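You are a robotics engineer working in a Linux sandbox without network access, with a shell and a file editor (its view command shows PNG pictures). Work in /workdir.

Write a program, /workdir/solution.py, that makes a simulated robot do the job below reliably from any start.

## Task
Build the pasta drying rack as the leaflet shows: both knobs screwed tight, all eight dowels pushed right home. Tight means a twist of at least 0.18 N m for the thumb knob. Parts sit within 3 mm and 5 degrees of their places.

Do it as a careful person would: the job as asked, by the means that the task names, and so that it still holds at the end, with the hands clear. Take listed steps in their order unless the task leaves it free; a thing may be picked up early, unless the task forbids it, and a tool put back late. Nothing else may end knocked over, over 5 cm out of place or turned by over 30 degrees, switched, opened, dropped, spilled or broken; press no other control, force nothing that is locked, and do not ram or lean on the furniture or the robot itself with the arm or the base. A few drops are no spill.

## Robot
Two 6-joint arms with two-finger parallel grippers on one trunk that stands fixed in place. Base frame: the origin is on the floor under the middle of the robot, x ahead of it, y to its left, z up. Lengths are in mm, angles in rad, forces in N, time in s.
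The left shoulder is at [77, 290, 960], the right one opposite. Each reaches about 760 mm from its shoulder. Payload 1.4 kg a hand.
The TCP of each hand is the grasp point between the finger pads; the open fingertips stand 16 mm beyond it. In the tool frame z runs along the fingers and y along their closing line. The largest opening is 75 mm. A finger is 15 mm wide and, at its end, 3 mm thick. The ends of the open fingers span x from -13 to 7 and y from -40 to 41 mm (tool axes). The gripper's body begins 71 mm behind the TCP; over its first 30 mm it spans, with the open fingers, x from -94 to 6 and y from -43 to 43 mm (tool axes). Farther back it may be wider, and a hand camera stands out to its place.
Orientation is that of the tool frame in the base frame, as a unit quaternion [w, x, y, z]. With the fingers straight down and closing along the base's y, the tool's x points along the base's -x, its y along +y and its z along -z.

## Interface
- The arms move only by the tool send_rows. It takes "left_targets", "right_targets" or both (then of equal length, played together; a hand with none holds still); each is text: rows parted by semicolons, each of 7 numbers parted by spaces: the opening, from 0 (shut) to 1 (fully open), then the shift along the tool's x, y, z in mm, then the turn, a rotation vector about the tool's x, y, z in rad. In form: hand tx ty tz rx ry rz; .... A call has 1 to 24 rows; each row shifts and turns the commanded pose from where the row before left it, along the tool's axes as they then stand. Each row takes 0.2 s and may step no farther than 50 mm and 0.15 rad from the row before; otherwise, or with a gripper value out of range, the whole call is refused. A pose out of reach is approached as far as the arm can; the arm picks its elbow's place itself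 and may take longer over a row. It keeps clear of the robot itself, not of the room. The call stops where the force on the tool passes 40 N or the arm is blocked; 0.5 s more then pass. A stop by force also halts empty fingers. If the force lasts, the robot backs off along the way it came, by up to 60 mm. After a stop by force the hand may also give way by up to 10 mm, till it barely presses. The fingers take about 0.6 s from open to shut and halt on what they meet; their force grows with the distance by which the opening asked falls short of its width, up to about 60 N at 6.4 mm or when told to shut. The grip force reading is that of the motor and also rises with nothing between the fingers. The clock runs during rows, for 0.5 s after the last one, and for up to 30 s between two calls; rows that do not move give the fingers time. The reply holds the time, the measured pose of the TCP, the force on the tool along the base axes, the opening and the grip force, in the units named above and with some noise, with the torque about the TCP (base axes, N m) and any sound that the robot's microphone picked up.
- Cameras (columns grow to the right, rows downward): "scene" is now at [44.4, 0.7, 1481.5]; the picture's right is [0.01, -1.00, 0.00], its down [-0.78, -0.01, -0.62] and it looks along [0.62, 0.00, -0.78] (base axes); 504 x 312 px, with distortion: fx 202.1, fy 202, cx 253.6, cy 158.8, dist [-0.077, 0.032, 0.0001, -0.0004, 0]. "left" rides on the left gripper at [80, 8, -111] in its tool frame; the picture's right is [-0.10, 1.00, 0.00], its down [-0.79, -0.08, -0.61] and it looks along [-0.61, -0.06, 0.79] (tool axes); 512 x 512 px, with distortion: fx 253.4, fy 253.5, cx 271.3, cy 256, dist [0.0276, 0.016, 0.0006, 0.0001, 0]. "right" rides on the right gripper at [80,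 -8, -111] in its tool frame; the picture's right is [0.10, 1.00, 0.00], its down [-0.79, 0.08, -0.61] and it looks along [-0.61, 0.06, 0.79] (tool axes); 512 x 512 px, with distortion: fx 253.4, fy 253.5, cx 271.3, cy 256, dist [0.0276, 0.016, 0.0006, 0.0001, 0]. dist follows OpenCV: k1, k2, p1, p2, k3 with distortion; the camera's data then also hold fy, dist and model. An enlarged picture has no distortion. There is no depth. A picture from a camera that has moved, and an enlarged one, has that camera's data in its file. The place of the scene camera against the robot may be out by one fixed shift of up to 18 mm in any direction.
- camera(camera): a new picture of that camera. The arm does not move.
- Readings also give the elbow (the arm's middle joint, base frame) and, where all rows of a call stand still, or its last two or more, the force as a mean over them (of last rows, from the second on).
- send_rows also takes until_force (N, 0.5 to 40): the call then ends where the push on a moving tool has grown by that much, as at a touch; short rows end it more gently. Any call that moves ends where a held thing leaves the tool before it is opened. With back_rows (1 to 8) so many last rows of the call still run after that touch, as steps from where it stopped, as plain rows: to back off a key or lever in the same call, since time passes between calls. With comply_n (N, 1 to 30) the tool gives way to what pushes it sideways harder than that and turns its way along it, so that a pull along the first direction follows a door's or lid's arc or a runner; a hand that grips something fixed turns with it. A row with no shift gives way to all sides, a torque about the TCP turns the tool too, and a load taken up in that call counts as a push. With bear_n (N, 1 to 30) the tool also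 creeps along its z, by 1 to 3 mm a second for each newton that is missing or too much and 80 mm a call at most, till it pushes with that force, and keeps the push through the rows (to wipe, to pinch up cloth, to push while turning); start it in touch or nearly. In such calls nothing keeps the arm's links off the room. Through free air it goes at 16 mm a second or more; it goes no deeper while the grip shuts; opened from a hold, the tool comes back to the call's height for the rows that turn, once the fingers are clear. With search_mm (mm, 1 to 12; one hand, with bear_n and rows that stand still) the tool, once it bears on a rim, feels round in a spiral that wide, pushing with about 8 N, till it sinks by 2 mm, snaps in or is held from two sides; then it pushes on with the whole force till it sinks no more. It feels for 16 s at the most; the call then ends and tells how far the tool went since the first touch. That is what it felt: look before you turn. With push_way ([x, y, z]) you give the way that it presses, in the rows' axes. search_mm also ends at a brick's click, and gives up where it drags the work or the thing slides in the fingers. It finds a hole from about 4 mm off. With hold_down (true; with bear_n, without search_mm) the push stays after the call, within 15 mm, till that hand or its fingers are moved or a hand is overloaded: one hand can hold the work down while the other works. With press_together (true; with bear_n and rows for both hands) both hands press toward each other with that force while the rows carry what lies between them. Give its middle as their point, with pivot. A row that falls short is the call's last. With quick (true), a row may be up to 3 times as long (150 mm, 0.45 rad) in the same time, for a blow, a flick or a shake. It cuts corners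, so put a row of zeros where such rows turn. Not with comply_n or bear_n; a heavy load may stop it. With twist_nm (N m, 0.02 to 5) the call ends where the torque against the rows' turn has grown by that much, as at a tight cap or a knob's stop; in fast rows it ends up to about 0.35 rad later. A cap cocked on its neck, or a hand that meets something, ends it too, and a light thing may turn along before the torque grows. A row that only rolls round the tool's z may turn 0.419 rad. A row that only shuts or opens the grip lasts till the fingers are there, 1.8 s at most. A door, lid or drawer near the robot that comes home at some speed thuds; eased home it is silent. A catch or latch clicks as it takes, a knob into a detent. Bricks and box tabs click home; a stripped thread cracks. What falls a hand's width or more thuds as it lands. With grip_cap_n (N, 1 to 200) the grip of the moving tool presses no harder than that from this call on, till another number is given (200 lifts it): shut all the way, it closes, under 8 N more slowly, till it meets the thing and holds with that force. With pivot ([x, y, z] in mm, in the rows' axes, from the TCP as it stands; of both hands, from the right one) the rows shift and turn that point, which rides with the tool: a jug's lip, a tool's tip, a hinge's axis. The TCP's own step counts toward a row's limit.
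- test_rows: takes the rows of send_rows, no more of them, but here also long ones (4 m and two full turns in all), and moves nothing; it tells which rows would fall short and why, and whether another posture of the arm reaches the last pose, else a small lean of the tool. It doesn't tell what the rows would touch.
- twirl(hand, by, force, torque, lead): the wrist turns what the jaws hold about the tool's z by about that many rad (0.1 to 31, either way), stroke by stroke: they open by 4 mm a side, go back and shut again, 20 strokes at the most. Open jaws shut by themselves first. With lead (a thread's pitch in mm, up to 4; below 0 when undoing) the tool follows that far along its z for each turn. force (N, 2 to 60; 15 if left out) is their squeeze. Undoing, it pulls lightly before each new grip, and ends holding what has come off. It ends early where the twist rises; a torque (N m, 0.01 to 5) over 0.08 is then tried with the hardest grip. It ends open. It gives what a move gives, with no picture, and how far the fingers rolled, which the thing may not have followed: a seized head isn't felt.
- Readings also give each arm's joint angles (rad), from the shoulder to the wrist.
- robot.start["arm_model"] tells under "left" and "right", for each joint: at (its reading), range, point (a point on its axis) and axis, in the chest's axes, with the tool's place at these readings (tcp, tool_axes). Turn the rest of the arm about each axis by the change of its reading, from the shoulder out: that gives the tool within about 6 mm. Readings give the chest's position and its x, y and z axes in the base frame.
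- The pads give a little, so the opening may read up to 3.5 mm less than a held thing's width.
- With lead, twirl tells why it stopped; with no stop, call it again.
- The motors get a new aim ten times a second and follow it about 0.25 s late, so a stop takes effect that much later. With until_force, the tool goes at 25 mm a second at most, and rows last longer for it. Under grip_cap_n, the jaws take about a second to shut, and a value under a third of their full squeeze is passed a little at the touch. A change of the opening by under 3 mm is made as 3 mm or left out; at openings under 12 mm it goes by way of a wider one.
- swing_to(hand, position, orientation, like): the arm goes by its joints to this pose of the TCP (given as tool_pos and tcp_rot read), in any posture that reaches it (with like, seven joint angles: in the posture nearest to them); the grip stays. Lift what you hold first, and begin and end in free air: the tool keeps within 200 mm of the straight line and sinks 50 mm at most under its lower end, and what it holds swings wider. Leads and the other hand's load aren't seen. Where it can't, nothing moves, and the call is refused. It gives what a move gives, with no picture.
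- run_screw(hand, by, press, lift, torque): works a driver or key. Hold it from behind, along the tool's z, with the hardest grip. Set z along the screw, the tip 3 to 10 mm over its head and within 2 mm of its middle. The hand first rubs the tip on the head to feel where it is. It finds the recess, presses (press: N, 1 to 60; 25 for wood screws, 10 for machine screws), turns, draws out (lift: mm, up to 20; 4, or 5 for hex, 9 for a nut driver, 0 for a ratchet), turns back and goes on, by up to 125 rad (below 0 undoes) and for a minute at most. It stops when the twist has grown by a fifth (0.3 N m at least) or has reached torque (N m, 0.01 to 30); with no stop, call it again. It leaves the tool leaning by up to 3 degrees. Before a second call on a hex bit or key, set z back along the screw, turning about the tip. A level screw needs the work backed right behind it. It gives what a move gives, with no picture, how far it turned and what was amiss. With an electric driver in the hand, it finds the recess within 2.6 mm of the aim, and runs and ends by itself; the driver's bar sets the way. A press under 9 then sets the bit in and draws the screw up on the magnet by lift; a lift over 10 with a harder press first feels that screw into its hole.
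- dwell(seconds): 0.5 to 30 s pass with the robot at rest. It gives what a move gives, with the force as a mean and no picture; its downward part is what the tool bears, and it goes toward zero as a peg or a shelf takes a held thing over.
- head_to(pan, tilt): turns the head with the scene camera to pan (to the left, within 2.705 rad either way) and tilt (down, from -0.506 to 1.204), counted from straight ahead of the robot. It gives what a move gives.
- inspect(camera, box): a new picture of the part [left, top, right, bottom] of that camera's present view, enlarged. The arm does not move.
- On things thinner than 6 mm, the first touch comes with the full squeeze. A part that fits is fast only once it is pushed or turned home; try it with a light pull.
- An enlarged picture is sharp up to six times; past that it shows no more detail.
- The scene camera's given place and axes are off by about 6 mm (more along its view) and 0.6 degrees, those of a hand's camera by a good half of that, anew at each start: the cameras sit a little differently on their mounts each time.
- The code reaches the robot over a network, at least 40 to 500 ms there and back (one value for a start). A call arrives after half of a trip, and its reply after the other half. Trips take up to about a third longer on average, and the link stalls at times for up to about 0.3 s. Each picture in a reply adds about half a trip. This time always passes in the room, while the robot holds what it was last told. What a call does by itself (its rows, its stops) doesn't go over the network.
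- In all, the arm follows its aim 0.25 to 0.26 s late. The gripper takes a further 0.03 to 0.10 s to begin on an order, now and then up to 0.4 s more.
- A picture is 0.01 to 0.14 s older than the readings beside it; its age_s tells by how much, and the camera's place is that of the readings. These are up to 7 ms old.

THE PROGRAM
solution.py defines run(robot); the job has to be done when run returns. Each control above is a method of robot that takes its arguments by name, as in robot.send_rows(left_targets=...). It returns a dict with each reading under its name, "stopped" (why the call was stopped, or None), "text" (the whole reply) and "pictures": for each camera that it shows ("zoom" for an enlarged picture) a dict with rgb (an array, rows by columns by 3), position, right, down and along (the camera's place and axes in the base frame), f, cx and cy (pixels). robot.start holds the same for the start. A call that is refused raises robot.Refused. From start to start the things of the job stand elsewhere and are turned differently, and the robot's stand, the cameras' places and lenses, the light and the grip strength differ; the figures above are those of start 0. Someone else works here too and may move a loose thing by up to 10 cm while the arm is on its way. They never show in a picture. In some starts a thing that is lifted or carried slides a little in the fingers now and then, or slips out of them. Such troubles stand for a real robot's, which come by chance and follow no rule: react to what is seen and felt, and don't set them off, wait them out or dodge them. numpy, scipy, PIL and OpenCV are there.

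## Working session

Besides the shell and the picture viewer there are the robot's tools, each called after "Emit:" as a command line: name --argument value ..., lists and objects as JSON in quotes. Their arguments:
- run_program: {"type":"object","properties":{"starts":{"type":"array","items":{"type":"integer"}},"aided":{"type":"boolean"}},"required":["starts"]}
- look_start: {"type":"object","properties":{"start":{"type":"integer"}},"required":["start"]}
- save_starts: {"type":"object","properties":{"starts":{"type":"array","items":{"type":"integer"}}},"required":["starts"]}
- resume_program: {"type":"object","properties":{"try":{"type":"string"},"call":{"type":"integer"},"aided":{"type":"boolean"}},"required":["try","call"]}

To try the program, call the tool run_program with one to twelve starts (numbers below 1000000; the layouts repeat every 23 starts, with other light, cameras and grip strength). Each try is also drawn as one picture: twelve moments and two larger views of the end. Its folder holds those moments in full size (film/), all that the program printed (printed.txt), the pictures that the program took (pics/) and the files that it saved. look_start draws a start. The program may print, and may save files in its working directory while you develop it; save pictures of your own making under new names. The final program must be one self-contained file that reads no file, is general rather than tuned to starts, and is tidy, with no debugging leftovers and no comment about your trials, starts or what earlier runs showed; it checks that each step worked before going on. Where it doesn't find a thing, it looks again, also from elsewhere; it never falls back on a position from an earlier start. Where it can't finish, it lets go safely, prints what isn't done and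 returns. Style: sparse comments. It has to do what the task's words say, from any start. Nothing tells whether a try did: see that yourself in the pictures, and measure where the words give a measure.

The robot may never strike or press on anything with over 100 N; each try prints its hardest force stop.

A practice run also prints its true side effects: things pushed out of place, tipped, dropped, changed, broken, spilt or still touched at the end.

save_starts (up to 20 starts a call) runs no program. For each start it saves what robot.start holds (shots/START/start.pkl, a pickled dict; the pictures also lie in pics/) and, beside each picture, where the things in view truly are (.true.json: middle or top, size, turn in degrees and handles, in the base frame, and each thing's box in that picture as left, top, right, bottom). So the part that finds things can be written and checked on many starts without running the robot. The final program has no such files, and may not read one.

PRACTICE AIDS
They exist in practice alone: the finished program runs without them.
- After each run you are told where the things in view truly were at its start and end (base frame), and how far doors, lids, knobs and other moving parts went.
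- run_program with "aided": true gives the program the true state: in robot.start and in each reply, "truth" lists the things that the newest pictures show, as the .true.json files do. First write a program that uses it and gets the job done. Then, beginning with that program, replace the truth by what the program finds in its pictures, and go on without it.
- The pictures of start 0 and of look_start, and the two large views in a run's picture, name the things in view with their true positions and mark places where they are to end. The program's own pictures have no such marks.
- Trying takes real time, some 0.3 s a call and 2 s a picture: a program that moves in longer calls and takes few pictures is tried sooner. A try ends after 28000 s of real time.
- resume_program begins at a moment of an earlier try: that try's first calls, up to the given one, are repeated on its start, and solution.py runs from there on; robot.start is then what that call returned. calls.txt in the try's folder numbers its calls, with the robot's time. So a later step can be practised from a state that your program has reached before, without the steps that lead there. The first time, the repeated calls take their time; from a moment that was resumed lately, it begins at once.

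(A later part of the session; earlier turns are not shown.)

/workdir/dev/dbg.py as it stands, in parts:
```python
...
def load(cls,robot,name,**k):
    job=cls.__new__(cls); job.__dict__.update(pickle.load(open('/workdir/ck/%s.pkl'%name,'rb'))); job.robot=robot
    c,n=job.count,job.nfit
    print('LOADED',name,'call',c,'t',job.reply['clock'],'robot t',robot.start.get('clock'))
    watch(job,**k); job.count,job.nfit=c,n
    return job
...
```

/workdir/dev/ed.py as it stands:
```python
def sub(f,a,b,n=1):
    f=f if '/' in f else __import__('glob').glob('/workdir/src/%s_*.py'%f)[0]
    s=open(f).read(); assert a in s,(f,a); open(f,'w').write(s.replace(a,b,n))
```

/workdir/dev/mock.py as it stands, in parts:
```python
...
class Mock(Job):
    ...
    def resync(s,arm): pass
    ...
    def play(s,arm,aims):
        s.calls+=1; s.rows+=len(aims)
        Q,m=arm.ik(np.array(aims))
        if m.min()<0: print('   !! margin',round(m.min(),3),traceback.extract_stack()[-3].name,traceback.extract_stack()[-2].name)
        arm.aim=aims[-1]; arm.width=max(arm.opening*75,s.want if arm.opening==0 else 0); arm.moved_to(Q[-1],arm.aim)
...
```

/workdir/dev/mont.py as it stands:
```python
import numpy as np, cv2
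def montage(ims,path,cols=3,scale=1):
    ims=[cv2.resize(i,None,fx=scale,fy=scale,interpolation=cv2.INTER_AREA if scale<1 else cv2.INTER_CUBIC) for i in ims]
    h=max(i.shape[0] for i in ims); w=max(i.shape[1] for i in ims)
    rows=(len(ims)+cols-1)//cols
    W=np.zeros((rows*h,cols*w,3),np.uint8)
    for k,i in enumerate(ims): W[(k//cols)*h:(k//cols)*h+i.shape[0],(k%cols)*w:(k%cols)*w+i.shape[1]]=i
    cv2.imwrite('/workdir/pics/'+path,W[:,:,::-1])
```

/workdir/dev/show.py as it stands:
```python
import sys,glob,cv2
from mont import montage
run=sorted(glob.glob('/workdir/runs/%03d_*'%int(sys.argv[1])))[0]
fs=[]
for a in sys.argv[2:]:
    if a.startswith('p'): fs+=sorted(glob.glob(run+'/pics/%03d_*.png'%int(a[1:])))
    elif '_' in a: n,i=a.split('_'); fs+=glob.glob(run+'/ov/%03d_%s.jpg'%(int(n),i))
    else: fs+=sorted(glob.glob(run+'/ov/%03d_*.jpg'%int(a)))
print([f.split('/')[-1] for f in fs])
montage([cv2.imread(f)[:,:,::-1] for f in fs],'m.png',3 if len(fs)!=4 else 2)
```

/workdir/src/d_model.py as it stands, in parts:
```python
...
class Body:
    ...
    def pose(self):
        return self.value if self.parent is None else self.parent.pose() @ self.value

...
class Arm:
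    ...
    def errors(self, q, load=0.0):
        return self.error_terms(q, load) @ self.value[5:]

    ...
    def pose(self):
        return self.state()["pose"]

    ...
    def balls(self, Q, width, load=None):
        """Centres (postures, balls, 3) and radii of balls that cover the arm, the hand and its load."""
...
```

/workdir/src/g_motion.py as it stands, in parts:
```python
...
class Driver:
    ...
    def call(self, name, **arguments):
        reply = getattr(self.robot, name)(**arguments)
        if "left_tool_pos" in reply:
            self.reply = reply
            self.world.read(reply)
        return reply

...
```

```bash
cd /workdir/runs; grep -v "sighting" 038_start7/log.txt | sed -n '1,/call 333/p' | cut -c1-200 | head -120
```

```text
  fit1 [9] s2+s2+s2 t=10 (0.2s) s=1.6 bo:0.92/336
  fit2 [12] s2+s2+s2 t=10 (0.2s) s=0.8 fo:0.99/163
  fit3 [12] s2+s2+s2 t=10 (0.2s) s=1.3 fo:0.99/139
  fit4 [12] s2+s2+s2 t=10 (0.2s) s=1.0 be:0.88/229
  fit5 [12] s2+s2+s2 t=10 (0.2s) s=1.8 be:0.51/184
  fit6 [12] s2+s2+s2 t=10 (0.1s) s=0.6 be:0.89/231
  fit7 [12] s2+s2+s2 t=10 (0.1s) s=3.2 be:0.58/216
  fit8 [12] s2+s2+s2 t=10 (0.1s) s=0.8 po:0.93/32
  fit9 [12] s2+s2+s2 t=10 (0.1s) s=0.6 po:0.94/35
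  fit10 [12] s2+s2+s2 t=10 (0.1s) s=0.7 do:0.91/60
  fit11 [12] s2+s2+s2 t=10 (0.1s) s=0.7 do:0.91/61
  fit12 [12] s2+s2+s2 t=10 (0.1s) s=0.7 do:0.80/62
  fit13 [12] s2+s2+s2 t=10 (0.1s) s=0.7 do:0.88/59
  fit14 [12] s2+s2+s2 t=10 (0.1s) s=1.2 do:0.84/61
  fit15 [12] s2+s2+s2 t=10 (0.1s) s=0.8 do:0.87/60
  fit16 [12] s2+s2+s2 t=10 (0.1s) s=0.8 do:0.87/59
  fit17 [12] s2+s2+s2 t=10 (0.1s) s=0.7 do:0.86/57
  fit18 [12] s2+s2+s2 t=10 (0.1s) s=0.3 kn:0.87/42
  fit19 [12] s2+s2+s2 t=10 (0.1s) s=0.5 kn:0.78/44
  fit20 [14] l1 t=22 (0.0s) s=2.2 fi:0.99/40
  fit21 [14] l1 t=22 (0.4s) s=2.5 bo:1.00/88 fo:0.93/93 be:0.96/108 po:0.10/14 po:1.00/30 do:0.80/19 do:0.52/19 do:0.73/11 do:0.84/23 do:0.89/27 do:0.85/25 do:0.87/26 kn:0.92/20 kn:0.95/22
  fit22 [16] l1 t=26 (0.0s) s=0.2 fi:1.00/40
  fit23 [16] l1 t=26 (0.2s) s=1.6 bo:0.95/49 fo:0.93/100 be:0.94/152 po:0.85/16 po:1.00/36 do:0.67/11 do:0.84/10 do:0.62/14 do:0.93/14 do:0.79/14 do:0.85/14 kn:0.88/15 kn:0.77/19
  fit24 [18] l1 t=31 (0.0s) s=0.1 fi:0.94/40
  fit25 [18] l1 t=31 (0.3s) s=2.7 bo:0.98/74 fo:1.00/78 be:0.98/102 po:0.30/12 po:0.97/29 do:0.88/17 do:0.88/25 do:0.90/31 do:0.87/22 do:0.78/14 kn:1.00/17 kn:1.00/17
  fit26 [20] l1 t=36 (0.0s) s=0.1 fi:1.00/40
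  fit27 [20] l1 t=36 (0.1s) s=2.1 bo:0.99/47 fo:0.97/108 be:1.00/50 po:0.89/25 do:0.94/14 do:0.60/7 do:0.85/12 do:0.55/10 kn:0.87/18 kn:0.84/17
  fit28 [22] l1 t=41 (0.0s) s=0.2 fi:1.00/40
  fit29 [22] l1 t=41 (0.3s) s=1.7 bo:0.98/50 fo:0.78/107 be:0.92/118 po:0.20/31 po:1.00/51 do:0.65/7 do:1.00/36 do:0.92/13 do:1.00/25 kn:1.00/17
  fit30 [26] r1 t=50 (0.0s) s=0.5 fi:0.58/41
  fit31 [26] r1 t=50 (0.2s) s=1.7 bo:0.99/71 fo:0.99/95 be:0.92/91 po:0.83/57 po:0.87/15 do:0.85/13 do:0.96/26 do:0.88/23 do:0.90/21 do:0.70/27 do:0.80/21 do:0.65/8 kn:0.91/21
  fit32 [28] r1 t=53 (0.0s) s=2.6 fi:0.98/44
  fit33 [28] r1 t=53 (0.2s) s=2.0 bo:0.92/46 fo:1.00/89 be:0.85/97 po:0.50/42 po:0.93/57 do:0.87/14 do:0.83/11 do:0.92/12 do:0.83/11 do:0.77/11 do:0.57/6 kn:0.87/31
  fit34 [30] r1 t=58 (0.0s) s=0.5 fi:1.00/44
  fit35 [30] r1 t=58 (0.4s) s=2.8 bo:0.96/57 fo:0.99/82 be:0.98/71 po:0.86/58 po:0.87/60 do:0.59/29 do:0.75/19 do:0.45/11 kn:0.77/21
  fit36 [32] r1 t=62 (0.0s) s=0.4 fi:0.98/44
  fit37 [32] r1 t=62 (0.2s) s=0.8 bo:0.99/37 fo:1.00/104 be:0.91/76 po:0.96/57 do:0.71/9 do:0.69/12 do:1.00/4 kn:0.86/21 kn:0.89/21
  fit38 [34] r1 t=68 (0.0s) s=0.4 fi:1.00/44
  fit39 [34] r1 t=68 (0.2s) s=1.1 bo:0.99/43 fo:0.98/97 be:1.00/71 po:0.89/30 po:0.97/45 do:0.69/2 do:0.62/10 do:0.84/41 do:0.83/29 kn:0.90/18 kn:0.97/23
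  fit40 [39] s2+s2+s2 t=73 (0.1s) s=0.3 fo:0.99/164
  fit41 [39] s2+s2+s2 t=73 (0.1s) s=0.6 fo:0.99/140
  fit42 [39] s2+s2+s2 t=73 (0.1s) s=0.2 be:0.89/231
  fit43 [39] s2+s2+s2 t=73 (0.1s) s=0.4 be:0.90/232
  fit44 [39] s2+s2+s2 t=73 (0.1s) s=0.1 po:0.91/33
  fit45 [39] s2+s2+s2 t=73 (0.1s) s=0.9 po:0.97/36
  fit46 [39] s2+s2+s2 t=73 (0.1s) s=0.3 po:0.95/35
  fit47 [39] s2+s2+s2 t=73 (0.1s) s=0.2 po:0.95/35
  fit48 [39] s2+s2+s2 t=73 (0.1s) s=0.2 do:0.88/60
  fit49 [39] s2+s2+s2 t=73 (0.1s) s=0.1 do:0.90/57
  fit50 [39] s2+s2+s2 t=73 (0.1s) s=0.2 do:0.90/61
  fit51 [39] s2+s2+s2 t=73 (0.1s) s=0.1 do:0.90/61
  fit52 [39] s2+s2+s2 t=73 (0.1s) s=0.4 do:0.85/59
  fit53 [39] s2+s2+s2 t=73 (0.2s) s=0.1 do:0.86/59
  fit54 [39] s2+s2+s2 t=73 (0.1s) s=0.3 do:0.92/59
  fit55 [39] s2+s2+s2 t=73 (0.1s) s=0.1 do:0.90/59
  fit56 [39] s2+s2+s2 t=73 (0.2s) s=0.2 do:0.83/61
  fit57 [39] s2+s2+s2 t=73 (0.1s) s=0.2 do:0.84/60
  fit58 [39] s2+s2+s2 t=73 (0.1s) s=0.1 do:0.92/59
  fit59 [39] s2+s2+s2 t=73 (0.1s) s=0.1 do:0.90/56
  fit60 [39] s2+s2+s2 t=73 (0.1s) s=0.2 do:0.90/59
  fit61 [39] s2+s2+s2 t=73 (0.1s) s=0.3 do:0.90/58
  fit62 [39] s2+s2+s2 t=73 (0.1s) s=0.2 do:0.89/57
  fit63 [39] s2+s2+s2 t=73 (0.1s) s=0.1 do:0.86/57
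  fit64 [39] s2+s2+s2 t=73 (0.1s) s=0.2 kn:0.83/42
  fit65 [39] s2+s2+s2 t=73 (0.1s) s=0.1 kn:0.83/42
  fit66 [39] s2+s2+s2 t=73 (0.1s) s=0.2 kn:0.89/44
  fit67 [39] s2+s2+s2 t=73 (0.1s) s=0.1 kn:0.85/44
  est-true: foot [ 2.9 -5.3  2.1] beam [ 3.5 -4.8  2.2] post [ 3.  -6.5  2. ] post [ 2.6 -6.3  2.2] dowel [ 4.5 -1.4  2.1] dowel [ 4.6 -2.6  2.2] dowel [ 4.8 -2.4  2.1] dowel [ 4.4 -2.3  2.1] dowel [ 
   left [-5.01  0.18  0.79] [-0.05 -0.55  0.69  0.46 -0.35 -1.92  0.65  2.28  0.04  0.34  0.11] sd [3.74 3.36 3.5 ] [0.14 0.19 0.33 0.23 0.29 0.3  0.1  0.23 0.03 0.18 0.04] cam [  84.14    8.61 -109.2
   right [ 3.42 -3.21 -0.16] [-0.06 -0.93 -0.11  0.57 -0.09  0.82  1.06  0.96  0.06  0.42  0.13] sd [3.76 3.36 3.51] [0.17 0.2  0.33 0.27 0.35 0.34 0.11 0.24 0.03 0.17 0.04] cam [  76.47   -5.38 -103.
STEP set_post [] call 39 t 73 real 42
   plan right post [ 544.01 -177.94  754.04] 0 0 1 0.13
  fit68 [42] r1+s5 t=81 (0.2s) s=2.0 bo:1.00/74 fo:1.00/30 po:0.97/147 po:0.98/263
  fit69 [42] r1+s5 t=81 (0.3s) s=2.0 bo:1.00/74 fo:1.00/30 po:0.97/147 po:0.98/263
  fit70 [51] l2+r1+s4 t=96 (0.2s) s=1.2 po:0.94/178 fo:1.00/62
  fit71 [51] l2+r1+s4 t=96 (0.2s) s=0.9 po:0.96/178 fo:1.00/63
  fit72 [51] l2+r1+s4 t=96 (0.2s) s=0.6 po:0.96/178 fo:1.00/63
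   look dist 48.7 aside [-4.6  7.4 -0. ] doubt 1.26 in hand [116.6  -1.5  84.3] [   0.5 -124.7   -1.1]
  fit73 [54] l3+r3+s5 t=96 (0.2s) s=2.1 po:0.98/250 fo:0.92/216
  fit74 [54] l3+r3+s5 t=96 (0.2s) s=1.2 po:1.00/250 fo:0.90/216
   look dist 48.7 aside [-4.6  7.2 -0. ] doubt 1.05 in hand [117.   -1.3  84.1] [   0.6 -124.6   -1.1]
  fit75 [58] l4+r3+s5 t=104 (0.2s) s=2.2 po:0.99/282 fo:0.95/162
  fit76 [58] l4+r3+s5 t=104 (0.2s) s=1.9 po:0.99/281 fo:0.95/161
   look dist 48.7 aside [-4.5  6.5 -0. ] doubt 0.51 in hand [117.3  -1.3  84. ] [   0.5 -124.6   -1. ]
  [59] F0 out 38.0 dist 34.2 aside [-1.8  6.1 -0. ] ang [ 0.5 -0.4  0.5] trim [0. 0. 0.] [0. 0. 0.] F [-4.6 -1.9 -2.9] w 23.5
  [60] F0 out 36.0 dist 33.8 aside [ 0.7  1.9 -0. ] ang [ 0.4 -0.4  0. ] trim [-0.6  2.1 -0. ] [ 0.2 -0.2  0.2] F [-0.3 -1.6 -1.5] w 23.5
  [61] F0 out 34.0 dist 30.3 aside [1.1 0.6 0. ] ang [ 0.3 -0.2 -0.1] trim [-0.4  2.8 -0. ] [ 0.3 -0.3  0.2] F [3.  1.7 0.1] w 23.5
  [62] F0 out 32.0 dist 27.7 aside [ 0.6 -0.   0. ] ang [ 0.  -0.1 -0.1] trim [-0.  3. -0.] [ 0.4 -0.4  0.1] F [3.  2.9 0.5] w 23.5
  [63] F0 out 30.0 dist 26.2 aside [ 0.9 -0.   0. ] ang [ 0.  -0.1 -0.1] trim [ 0.2  3.  -0. ] [ 0.5 -0.4  0.1] F [ 2.4  2.7 -1. ] w 23.5
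  fit77 [66] l5+r3+s5 t=111 (0.2s) s=1.5 po:0.98/318 fo:0.95/139
  fit78 [66] l5+r3+s5 t=111 (0.2s) s=1.1 po:0.99/317 fo:0.95/139
   look dist 25.6 aside [ 1.3 -0.2  0. ] doubt 0.55 in hand [117.6  -1.3  83.8] [   0.6 -124.6   -1.1]
  [67] F0 out 28.8 dist 25.7 aside [ 1.5 -0.3  0. ] ang [-0.  -0.1 -0. ] trim [ 0.5  2.9 -0. ] [ 0.4 -0.4  0.1] F [ 2.   0.6 -0.5] w 23.5
  [68] F0 out 27.6 dist 25.6 aside [ 1.6 -0.4  0. ] ang [-0.  -0.2 -0. ] trim [ 0.8  2.9 -0. ] [ 0.4 -0.4  0.1] F [-0.4 -0.1 -0.3] w 23.5
  [69] F0 out 26.4 dist 26.9 aside [-0.5 -2.3  0. ] ang [-0.3  0.3 -0. ] trim [ 1.2  2.8 -0. ] [ 0.4 -0.5  0.1] F [4.4 4.  0.9] w 23.5
  [70] F0 out 25.2 dist 26.0 aside [-0.9 -2.1  0. ] ang [-0.3  0.3  0. ] trim [ 1.1  2.3 -0. ] [ 0.4 -0.4  0.1] F [ 1.3  0.9 -0.8] w 23.5
  [71] F0 out 24.0 dist 22.8 aside [ 0.4 -1.3  0. ] ang [-0.2  0.1 -0. ] trim [ 0.9  1.8 -0. ] [ 0.3 -0.4  0.1] F [ 2.2  2.6 -0.4] w 23.5
  [72] F0 out 22.8 dist 22.7 aside [-0.  -1.2  0. ] ang [-0.3  0.1 -0.2] trim [ 1.   1.5 -0. ] [ 0.2 -0.3  0.1] F [-0.7  0.  -0.5] w 23.5
  [73] F0 out 21.6 dist 22.6 aside [-0.7 -2.1  0. ] ang [-0.3  0.3 -0.2] trim [ 1.   1.3 -0. ] [ 0.2 -0.3  0.1] F [-4.6 -4.9 -1.3] w 23.5
  [74] F0 out 20.4 dist 23.2 aside [-0.6 -2.1  0. ] ang [-0.3  0.3 -0.1] trim [0.8 0.8 0. ] [ 0.1 -0.3  0.1] F [5.7 4.9 0.6] w 23.5
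  [75] F0 out 19.2 dist 21.3 aside [-0.4 -1.8  0. ] ang [-0.3  0.3 -0.2] trim [0.7 0.4 0. ] [ 0.  -0.2  0. ] F [ 2.   0.9 -0.1] w 23.5
  [76] F0 out 18.0 dist 19.1 aside [-0.  -0.5  0. ] ang [-0.1  0.2 -0.1] trim [ 0.6 -0.   0. ] [-0.  -0.1 -0. ] F [-7.7 -7.1 -1. ] w 23.5
  [77] F0 out 16.0 dist 19.0 aside [-1.2 -1.6  0. ] ang [-0.3  0.4 -0. ] trim [ 0.6 -0.   0. ] [-0.  -0.1 -0. ] F [2.4 1.7 0.1] w 23.5
  [78] F0 out 14.0 dist 18.2 aside [-1.3 -1.6  0. ] ang [-0.2  0.4 -0. ] trim [ 0.6 -0.   0. ] [-0.  -0.1 -0. ] F [0.3 0.7 0.2] w 23.5
  [79] F0 out 12.0 dist 17.6 aside [-2.  -1.2  0. ] ang [-0.2  0.5 -0. ] trim [ 0.6 -0.   0. ] [-0.  -0.1 -0. ] F [0.1 0.  1.1] w 23.5
  [80] F0 out 10.0 dist 17.4 aside [-4.1 -2.3 -0. ] ang [-0.5  0.9 -0. ] trim [ 0.6 -0.   0. ] [-0.  -0.1 -0. ] F [3.3 2.4 1.2] w 23.5
  [81] F0 out 8.0 dist 17.2 aside [-4.9 -3.   0. ] ang [-0.6  1.1 -0.1] trim [ 0.6 -0.   0. ] [-0.  -0.1 -0. ] F [1.8 2.1 2. ] w 23.5
  [82] F0 out 15.7 dist 17.6 aside [-4.4 -3.   0. ] ang [-0.6  1.  -0.1] trim [ 0.6 -0.   0. ] [-0.  -0.1 -0. ] F [-1.8 -2.2 -2.1] w 23.5
  fit79 [85] l5+r3+s5 t=131 (0.2s) s=1.7 po:0.97/311 fo:0.94/134
  fit80 [85] l5+r3+s5 t=131 (0.2s) s=1.0 po:0.97/307 fo:0.94/134
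   look dist 17.5 aside [-4.8 -3.2  0. ] doubt 0.57 in hand [117.5  -1.2  84. ] [   0.7 -124.7   -1.1]
  [86] F0 out 21.7 dist 17.5 aside [ 0.6  0.8 -0. ] ang [ 0.2  0.2 -0.1] trim [ 0.6 -0.   0. ] [-0.  -0.1 -0. ] F [-1.6 -2.2 -2.6] w 23.5
  [87] F0 out 33.0 dist 25.5 aside [ 1.3  2.2 -0. ] ang [ 0.5 -0.3  0. ] trim [ 0.6 -0.   0. ] [-0.  -0.1 -0. ] F [-6.7 -6.1 -2.6] w 23.5
  [88] F0 out 31.8 dist 27.2 aside [ 0.3  0.3 -0. ] ang [ 0.3 -0.1 -0.1] trim [0.9 0.4 0. ] [ 0.1 -0.2  0. ] F [-1.8 -1.  -1.8] w 23.5
  [89] F0 out 30.6 dist 27.5 aside [-0.   0.3 -0. ] ang [ 0.2  0.  -0.1] trim [0.9 0.5 0. ] [ 0.2 -0.2 -0. ] F [ 1.9  1.5 -0.5] w 23.5
  [90] F0 out 29.4 dist 26.5 aside [ 0.6  0.7 -0. ] ang [ 0.4 -0.1 -0.2] trim [0.9 0.6 0. ] [ 0.2 -0.2 -0. ] F [-3.3 -3.4 -1.6] w 23.5
  [91] F0 out 28.2 dist 25.6 aside [ 0.6  1.2 -0. ] ang [ 0.4 -0.1 -0.1] trim [1.1 0.7 0. ] [ 0.3 -0.2 -0.1] F [ 2.1  2.2 -1.2] w 23.5
  [92] F0 out 27.0 dist 24.4 aside [-0.4 -0.5  0. ] ang [-0.3  0.2  0.1] trim [ 1.2  1.  -0. ] [ 0.4 -0.2 -0.1] F [8.5 8.3 0. ] w 23.5
  [93] F0 out 25.8 dist 22.4 aside [-0.1 -0.1  0. ] ang [-0.2  0.1  0.2] trim [1.1 0.9 0. ] [ 0.3 -0.2 -0.1] F [ 1.9  2.9 -0.7] w 23.5
  [94] F0 out 24.6 dist 22.3 aside [ 0.1 -0.4  0. ] ang [-0.2  0.1  0.2] trim [1.1 0.9 0. ] [ 0.3 -0.2 -0. ] F [-4.9 -3.2 -1. ] w 23.5
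```

```bash
cd /workdir/dev; sed -i 's/run=sorted(glob.glob(.\/workdir\/runs\/%03d_\*.%int(sys.argv\[1\])))\[0\]/run=sorted(glob.glob("\/workdir\/runs\/%s*"%sys.argv[1]))[0]/' show.py; head -4 show.py; python3 show.py 038_start7 78 80;  grep "look dist" ../runs/038_start7/log.txt | head -60 | cut -c1-120
```

```text
import sys,glob,cv2
from mont import montage
run=sorted(glob.glob("/workdir/runs/%s*"%sys.argv[1]))[0]
fs=[]
['078_0.jpg', '078_1.jpg', '078_2.jpg', '080_0.jpg', '080_1.jpg', '080_2.jpg']
   look dist 48.7 aside [-4.6  7.4 -0. ] doubt 1.26 in hand [116.6  -1.5  84.3] [   0.5 -124.7   -1.1]
   look dist 48.7 aside [-4.6  7.2 -0. ] doubt 1.05 in hand [117.   -1.3  84.1] [   0.6 -124.6   -1.1]
   look dist 48.7 aside [-4.5  6.5 -0. ] doubt 0.51 in hand [117.3  -1.3  84. ] [   0.5 -124.6   -1. ]
   look dist 25.6 aside [ 1.3 -0.2  0. ] doubt 0.55 in hand [117.6  -1.3  83.8] [   0.6 -124.6   -1.1]
   look dist 17.5 aside [-4.8 -3.2  0. ] doubt 0.57 in hand [117.5  -1.2  84. ] [   0.7 -124.7   -1.1]
   look dist 17.7 aside [-2.  -2.3  0. ] doubt 0.51 in hand [117.4  -1.1  83.8] [   0.7 -124.7   -1. ]
   look dist 15.7 aside [-1.2  1.2 -0. ] doubt 0.51 in hand [117.8  -1.1  83.4] [   0.8 -124.5   -1.1]
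   look dist 18.4 aside [-0.8 -1.8  0. ] doubt 0.47 in hand [117.4  -1.   83.1] [   0.6 -124.5   -0.9]
   look dist 18.1 aside [-2.2 -1.9  0. ] doubt 0.48 in hand [117.6  -0.9  83.2] [   0.7 -124.5   -0.9]
   look dist 17.6 aside [-2.2 -1.3  0. ] doubt 0.47 in hand [117.6  -0.8  83.3] [   0.7 -124.5   -0.9]
   look dist 15.6 aside [-0.3  1.5 -0. ] doubt 0.50 in hand [117.8  -0.8  83.1] [   0.7 -124.4   -0.9]
   look dist 18.3 aside [-4.7 -3.2  0. ] doubt 0.49 in hand [117.4  -0.7  83. ] [   0.6 -124.5   -0.8]
   look dist 16.5 aside [-0.8  0.3 -0. ] doubt 0.49 in hand [117.6  -0.7  83. ] [   0.7 -124.4   -0.8]
   look dist 18.5 aside [-3.5  1.4 -0. ] doubt 0.47 in hand [117.4  -0.7  82.9] [   0.6 -124.4   -0.7]
   look dist 18.0 aside [-4.2 -4.2  0. ] doubt 0.48 in hand [117.3  -0.6  83.2] [   0.7 -124.5   -0.7]
   look dist 17.9 aside [ 1.8 -0.7  0. ] doubt 0.47 in hand [117.7  -0.6  83.1] [   0.7 -124.4   -0.7]
   look dist 45.8 aside [ 2.2  7.1 -0. ] doubt 1.04 in hand [117.6  -0.7  83.1] [   0.6 -124.4   -0.7]
   look dist 45.8 aside [ 2.  7. -0.] doubt 0.86 in hand [117.9  -0.6  82.9] [   0.6 -124.3   -0.7]
   look dist 45.8 aside [ 1.8  6.2 -0. ] doubt 0.46 in hand [117.9  -0.6  83. ] [   0.6 -124.3   -0.7]
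   look dist 26.9 aside [-1.2 -0.1  0. ] doubt 0.50 in hand [117.9  -0.6  83. ] [   0.6 -124.3   -0.6]
   look dist 17.7 aside [-0.5 -0.4  0. ] doubt 0.49 in hand [117.9  -0.5  83. ] [   0.6 -124.4   -0.6]
   look dist 18.1 aside [-1.1 -1.6  0. ] doubt 0.47 in hand [117.9  -0.5  83.1] [   0.6 -124.4   -0.6]
   look dist 17.6 aside [-4.7 -2.8  0. ] doubt 0.49 in hand [117.9  -0.5  83.2] [   0.7 -124.4   -0.7]
   look dist 17.7 aside [-2.6 -0.8  0. ] doubt 0.48 in hand [117.9  -0.5  83.1] [   0.6 -124.4   -0.6]
   look dist 17.6 aside [-2.2 -2.7  0. ] doubt 0.47 in hand [117.9  -0.5  83.1] [   0.6 -124.4   -0.6]
   look dist 17.7 aside [-3.4 -0.4  0. ] doubt 0.48 in hand [118.   -0.5  83. ] [   0.6 -124.3   -0.6]
   look dist 16.5 aside [-0.6  0.6 -0. ] doubt 0.50 in hand [118.   -0.5  82.8] [   0.6 -124.3   -0.6]
   look dist 16.3 aside [-0.4  0.8 -0. ] doubt 0.48 in hand [117.9  -0.5  82.5] [   0.6 -124.2   -0.6]
   look dist 18.6 aside [-4.9 -0.9  0. ] doubt 0.48 in hand [117.6  -0.5  82.5] [   0.5 -124.2   -0.6]
   look dist 16.6 aside [-1.3  0.6 -0. ] doubt 0.49 in hand [118.3  -0.6  82. ] [   0.6 -124.1   -0.6]
   look dist 18.4 aside [-6.3 -2.4  0. ] doubt 0.48 in hand [118.1  -0.6  82. ] [   0.5 -124.1   -0.6]
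   look dist 17.6 aside [-3.3 -2.4  0. ] doubt 0.48 in hand [118.1  -0.6  82.1] [   0.6 -124.1   -0.6]
   look dist 49.6 aside [-2.4  6.8 -0. ] doubt 1.03 in hand [118.   -0.6  82. ] [   0.5 -124.    -0.6]
   look dist 49.3 aside [-2.5  6.7 -0. ] doubt 0.85 in hand [118.1  -0.5  82. ] [   0.5 -124.    -0.6]
   look dist 49.0 aside [-2.2  6.5 -0. ] doubt 0.47 in hand [118.2  -0.5  81.9] [   0.5 -124.    -0.6]
   look dist 26.2 aside [ 0.1 -1.   0. ] doubt 0.50 in hand [118.4  -0.5  81.9] [   0.5 -124.    -0.6]
   look dist 17.8 aside [-2.3 -2.2  0. ] doubt 0.49 in hand [118.4  -0.5  82. ] [   0.5 -124.    -0.6]
   look dist 17.7 aside [-2.1 -3.   0. ] doubt 0.48 in hand [118.5  -0.5  82.1] [   0.5 -124.    -0.6]
   look dist 17.9 aside [-4.6 -2.6  0. ] doubt 0.48 in hand [118.5  -0.5  82.1] [   0.5 -124.    -0.6]
   look dist 17.8 aside [-2.1 -1.6  0. ] doubt 0.47 in hand [118.5  -0.5  82.1] [   0.5 -124.    -0.6]
   look dist 12.9 aside [-0.5  1.3 -0. ] doubt 0.50 in hand [118.6  -0.5  82. ] [   0.6 -124.    -0.6]
   look dist -0.4 aside [-0.7  1.1 -0. ] doubt 0.48 in hand [118.7  -0.5  82.1] [   0.6 -124.    -0.6]
   look dist 5.5 aside [ 1.  -0.3  0. ] doubt 0.91 in hand [118.6  -0.5  82.4] [   0.6 -124.    -0.6]
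   look dist 44.2 aside [-2.   5.4 -0. ] doubt 0.26 in hand [114.1   0.5  83.4] [   0.1 -125.     0.2]
   look dist 44.3 aside [-2.2  5.8 -0. ] doubt 0.26 in hand [114.1   0.5  83.2] [  -0.1 -125.     0.2]
   look dist 27.2 aside [-0.1 -1.1  0. ] doubt 0.23 in hand [114.1   0.4  83.1] [  -0.1 -125.     0.2]
   look dist 12.8 aside [ 0.4  0.1 -0. ] doubt 0.23 in hand [114.1   0.3  82.9] [  -0.1 -125.     0.2]
   look dist 0.4 aside [ 0.  -0.4  0. ] doubt 0.23 in hand [114.1   0.2  82.8] [  -0.2 -125.     0.1]
   look dist 65.1 aside [-1.8 -2.3  0. ] doubt 0.33 in hand [ 0.9 -0.1  8.2] [   0.1 -142.     0.1]
   look dist 65.1 aside [-2.  -2.1  0. ] doubt 0.26 in hand [0.8 0.  8. ] [  -0.1 -142.1    0.1]
   look dist 44.4 aside [ 0.1  0.6 -0. ] doubt 0.25 in hand [0.7 0.  8. ] [  -0.1 -142.1    0. ]
   look dist 36.1 aside [-1.2  0.5 -0. ] doubt 0.24 in hand [0.8 0.1 8. ] [  -0.1 -142.1   -0. ]
   look dist 37.2 aside [-3.   1.5 -0. ] doubt 0.24 in hand [0.8 0.1 8. ] [  -0.2 -141.7   -0.1]
   look dist 29.5 aside [ 0.3  0.1 -0. ] doubt 0.23 in hand [0.8 0.1 8. ] [  -0.2 -141.7   -0.1]
   look dist 1.0 aside [-0.9  0.7 -0. ] doubt 0.20 in hand [0.8 0.1 8. ] [  -0.2 -141.5   -0. ]
   look dist 30.6 aside [-1.3  2.5 -0. ] doubt 0.55 in hand [ 9.1  0.  18.2] [  -0.  -133.5    0.1]
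   look dist 30.6 aside [-1.4  2.3 -0. ] doubt 0.46 in hand [ 9.1  0.  18.2] [   0.  -133.4    0.2]
   look dist 30.8 aside [-1.4  2.1 -0. ] doubt 0.49 in hand [ 9.1  0.  18.2] [   0.  -133.4    0.2]
   look dist 8.4 aside [ 0.3  0.3 -0. ] doubt 0.49 in hand [ 9.1  0.1 18.2] [   0.1 -133.4    0.3]
   look dist -0.1 aside [ 0.5  0.6 -0. ] doubt 0.80 in hand [ 9.7  0.1 17.4] [   0.2 -131.2    0.5]
```

View /workdir/pics/m.png

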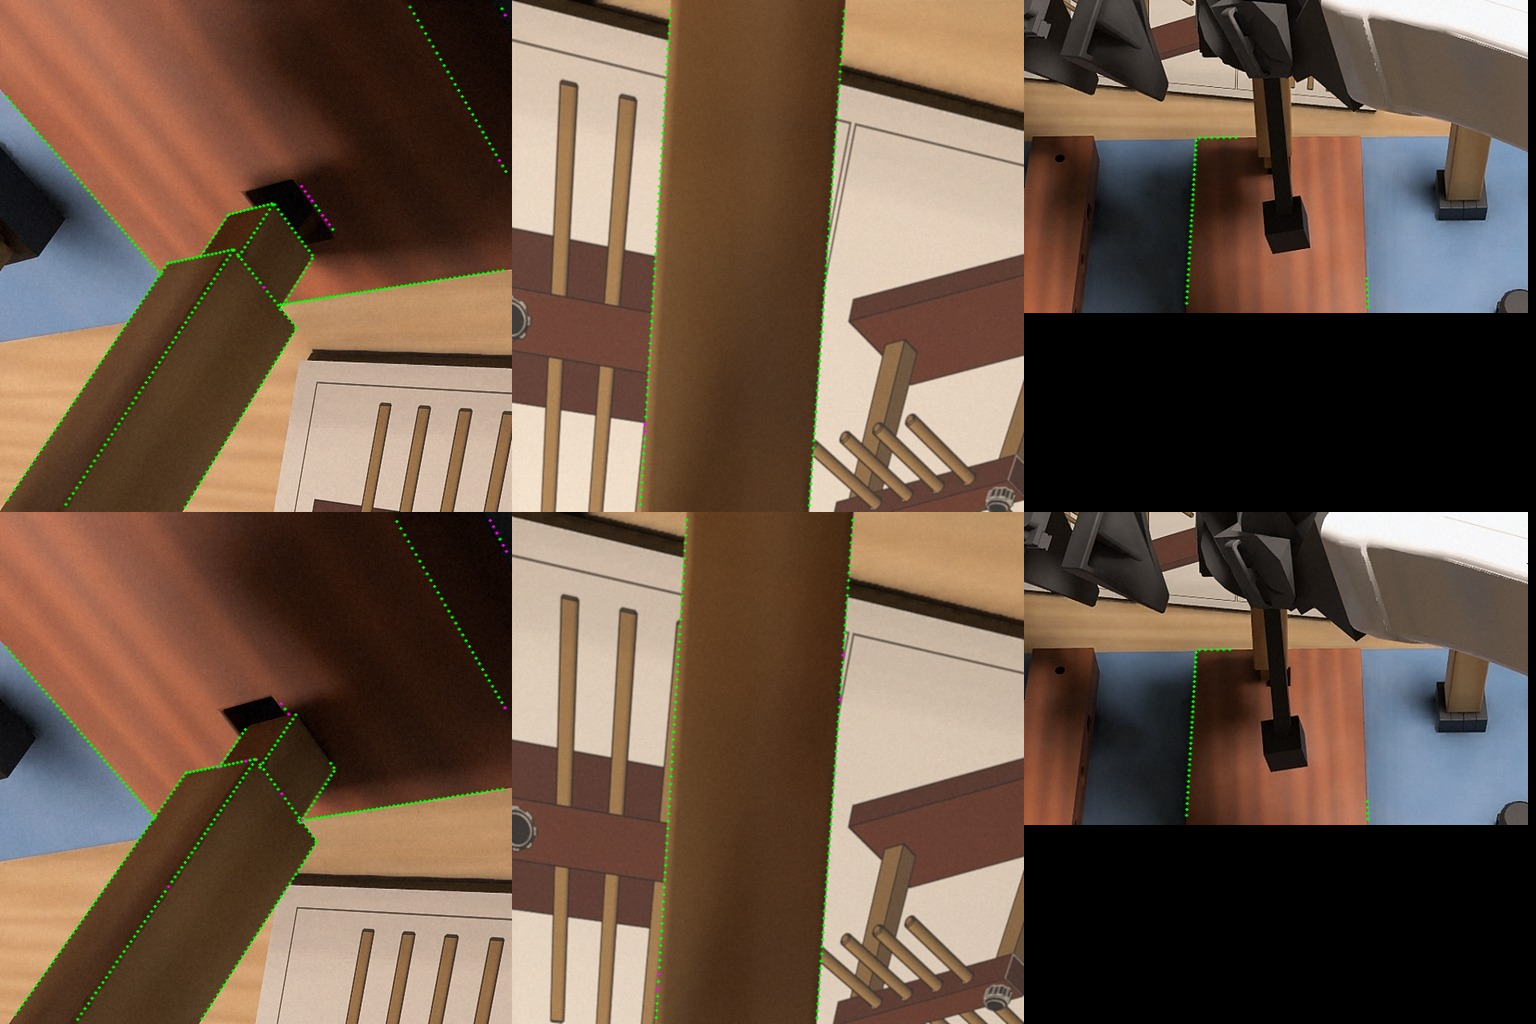

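```bash
cd /workdir/dev; ls ../runs/038_start7/pics | sed -n '40,70p' | tr '\n' ' '; python3 - <<'E'
import cv2,glob,numpy as np
from mont import montage
ims=[]
for f in sorted(glob.glob('/workdir/runs/038_start7/pics/*zoom.png')):
    n=int(f.split('/')[-1][:3])
    if n in (49,52,56,64):
        ims.append(cv2.imread(f)[:,:,::-1]); print(f,ims[-1].shape)
ims=[(255*(i/255.)**0.6).astype(np.uint8) for i in ims]
montage(ims,'m.png',2)
E
```

```text
042_right.png 046_zoom.json 046_zoom.png 047_zoom.json 047_zoom.png 048_zoom.json 048_zoom.png 051_zoom.json 051_zoom.png 052_zoom.json 052_zoom.png 061_zoom.json 061_zoom.png 062_zoom.json 062_zoom.png 063_zoom.json 063_zoom.png 065_zoom.json 065_zoom.png 066_zoom.json 066_zoom.png 067_zoom.json 067_zoom.png 070_zoom.json 070_zoom.png 071_zoom.json 071_zoom.png 072_zoom.json 072_zoom.png 079_zoom.json 079_zoom.png /workdir/runs/038_start7/pics/052_zoom.png (313, 504, 3)
```

View /workdir/pics/m.png

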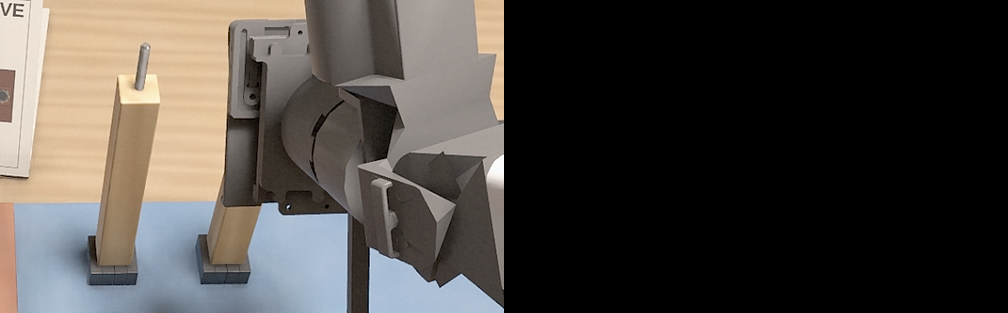

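```bash
cd /workdir/dev; python3 - <<'E'
import cv2,glob,numpy as np
from mont import montage
ims=[]
for n in (61,65,70,79):
    im=cv2.imread('/workdir/runs/038_start7/pics/%03d_zoom.png'%n)[:,:,::-1]
    im=(255*(im/255.)**0.55).astype(np.uint8)
    c={61:(256,256),65:(256,256),70:(270,230),79:(280,220)}[n]
    ims.append(cv2.resize(im[c[1]-128:c[1]+128,c[0]-128:c[0]+128],None,fx=2.5,fy=2.5,interpolation=cv2.INTER_CUBIC))
montage(ims,'m.png',2)
E
```

```text
(no output)
```

View /workdir/pics/m.png

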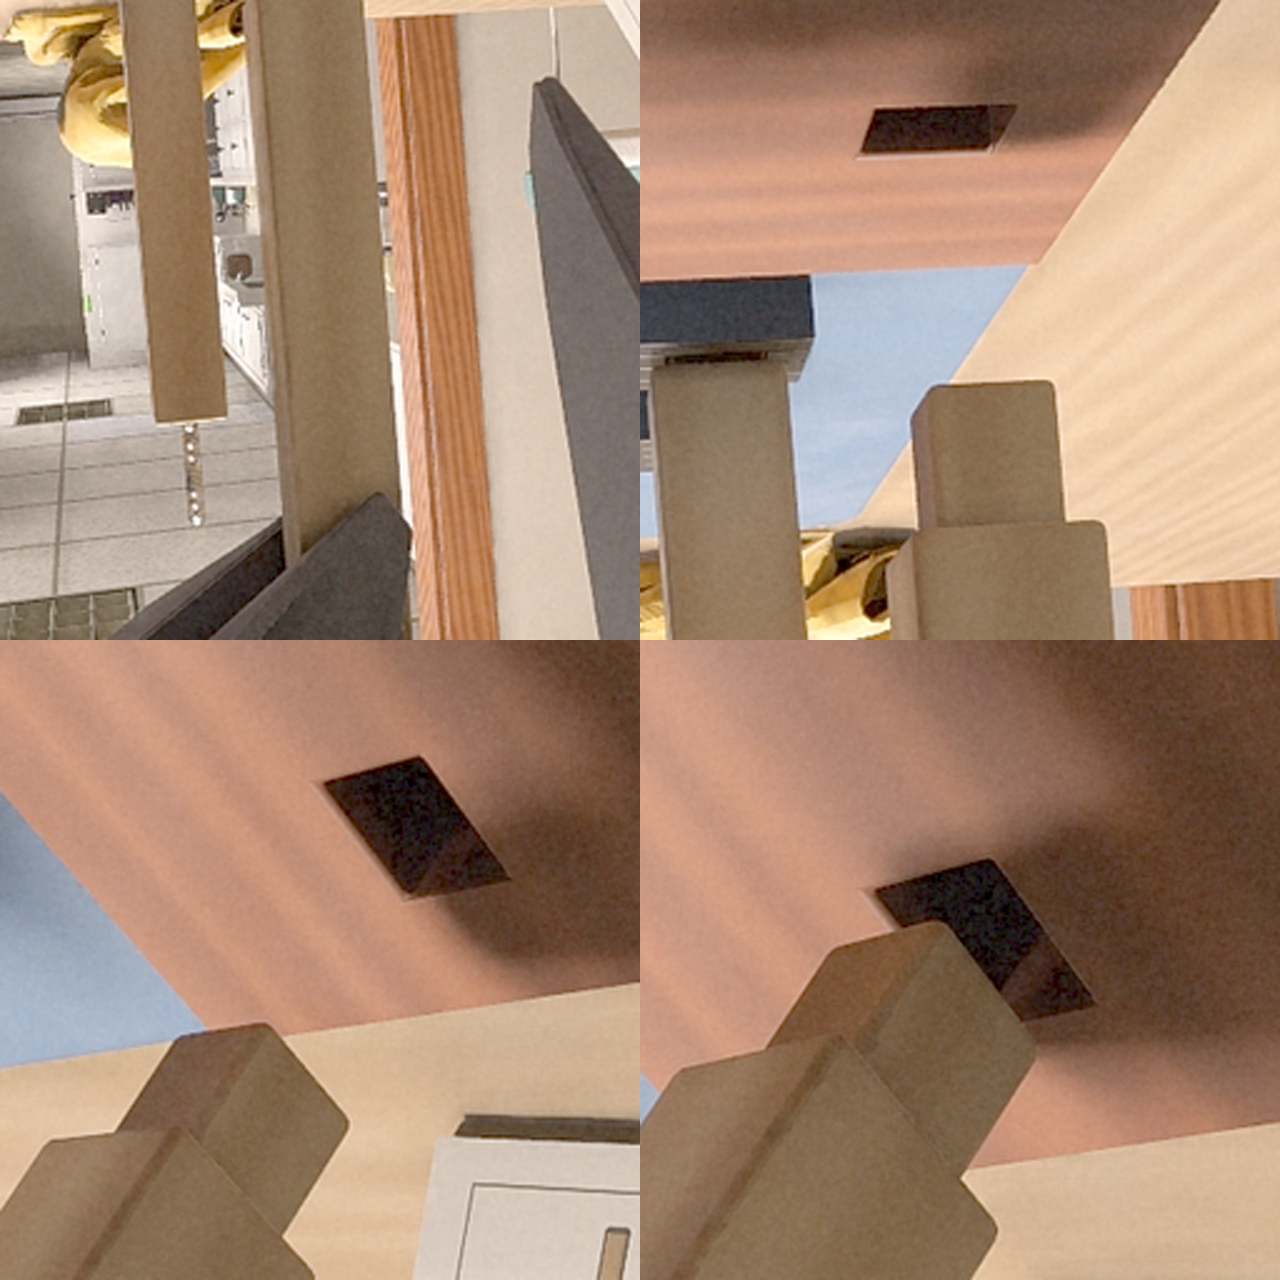

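```bash
cd /workdir/dev; cat ed.py; cat > /tmp/e.py <<'E'
from ed import sub
sub('b','''                    if (e.eye - middle) @ (EZ - out) > 0:
                        middle = middle - (out + EZ) * BEVEL
''','''                    sight = e.eye - middle
                    if sight @ (EZ - out) > 0:
                        middle = middle + (sight / sight[2] - out - EZ) * BEVEL
''')
sub('b','SOCKET, BEVEL = 16.4, 1.0','SOCKET, BEVEL = 16.4, 0.7')
sub('g','''            stopped = self.call("send_rows", **{arm.side + "_targets": ";".join(rows)})["stopped"]
            if stopped:
                arm.aim = arm.read_pose
''','''            reply = self.call("send_rows", **{arm.side + "_targets": ";".join(rows)})
            stopped = reply["stopped"] or ("out of reach" if "out of reach" in reply["text"] else None)
            if stopped:
                arm.aim, arm.in_step = arm.read_pose, False
''')
sub('g','''        """Gives the robot the aim as a whole, since it takes a new one of its own after a stop."""
        x, y, z, w = Rotation.from_matrix(arm.aim[:3, :3]).as_quat()
        try:
            self.call("swing_to", hand=arm.side, position=arm.aim[:3, 3].tolist(), orientation=[w, x, y, z])
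''','''        """Gives the robot the aim as a whole, since it takes a new one of its own when it stops short."""
        x, y, z, w = Rotation.from_matrix(arm.aim[:3, :3]).as_quat()
        try:
            self.call("swing_to", hand=arm.side, position=arm.aim[:3, 3].tolist(), orientation=[w, x, y, z],
                      like=self.reply[arm.side + "_joint angles"])
            arm.in_step = True
''')
sub('g','''        stopped = self.play(arm, aims)
        if stopped or np.linalg.norm(gap(arm.pose(), X)[0]) > 20:
''','''        stopped = self.play(arm, aims)
        d, w = gap(arm.pose(), X)
        if not arm.in_step or np.linalg.norm(d) > 12 or np.linalg.norm(w) > 2.5 * DEG:
            self.resync(arm)
        if np.linalg.norm(gap(arm.pose(), X)[0]) > 22:
''')
sub('d','self.aim, self.opening = self.read_pose, min(self.width / FULL_OPEN, 1.0)','self.aim, self.opening, self.in_step = self.read_pose, min(self.width / FULL_OPEN, 1.0), False')
E
python3 - < /tmp/e.py; cat > /tmp/t.py <<'E'
from dbg import *
job=Job.__new__(Job); job.__dict__.update(pickle.load(open('/workdir/runs/038_start14/ck257.pkl','rb')))
L,R=job.left,job.right
for qr in ([0.72,0.73,0.88,0.99,2.22,0.79],[0.70,0.70,0.92,0.95,2.15,0.72]):
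    ql=np.array([0.19,0.69,0.83,1.27,0.55,-1.22]); qr=np.array(qr)
    cl,rl=L.balls(ql+L.errors(ql),75); cr,rr=R.balls(qr+R.errors(qr),31)
    D=cdist(cl[0],cr[0])-rl[:,None]-rr[None]
    i,j=np.unravel_index(D.argmin(),D.shape); print(D.min(),i,j,cl[0][i],rl[i],cr[0][j],rr[j],len(rl))
    L.value[:]=0;R.value[:]=0
    cl,rl=L.balls(ql,75); cr,rr=R.balls(qr,31)
    D=cdist(cl[0],cr[0])-rl[:,None]-rr[None]; print(D.min())
E
python3 - < /tmp/t.py
```

```text
def sub(f,a,b,n=1):
    f=f if '/' in f else __import__('glob').glob('/workdir/src/%s_*.py'%f)[0]
    s=open(f).read(); assert a in s,(f,a); open(f,'w').write(s.replace(a,b,n))
18.015449207103813 96 13 [ 460.6   103.93 1143.86] 13.0 [ 440.83   40.98 1164.09] 38.0 97
14.696779558064293
25.74687737701028 96 13 [ 457.58  101.11 1143.85] 13.0 [ 450.86   28.85 1168.82] 38.0 97
25.74687737701028
```

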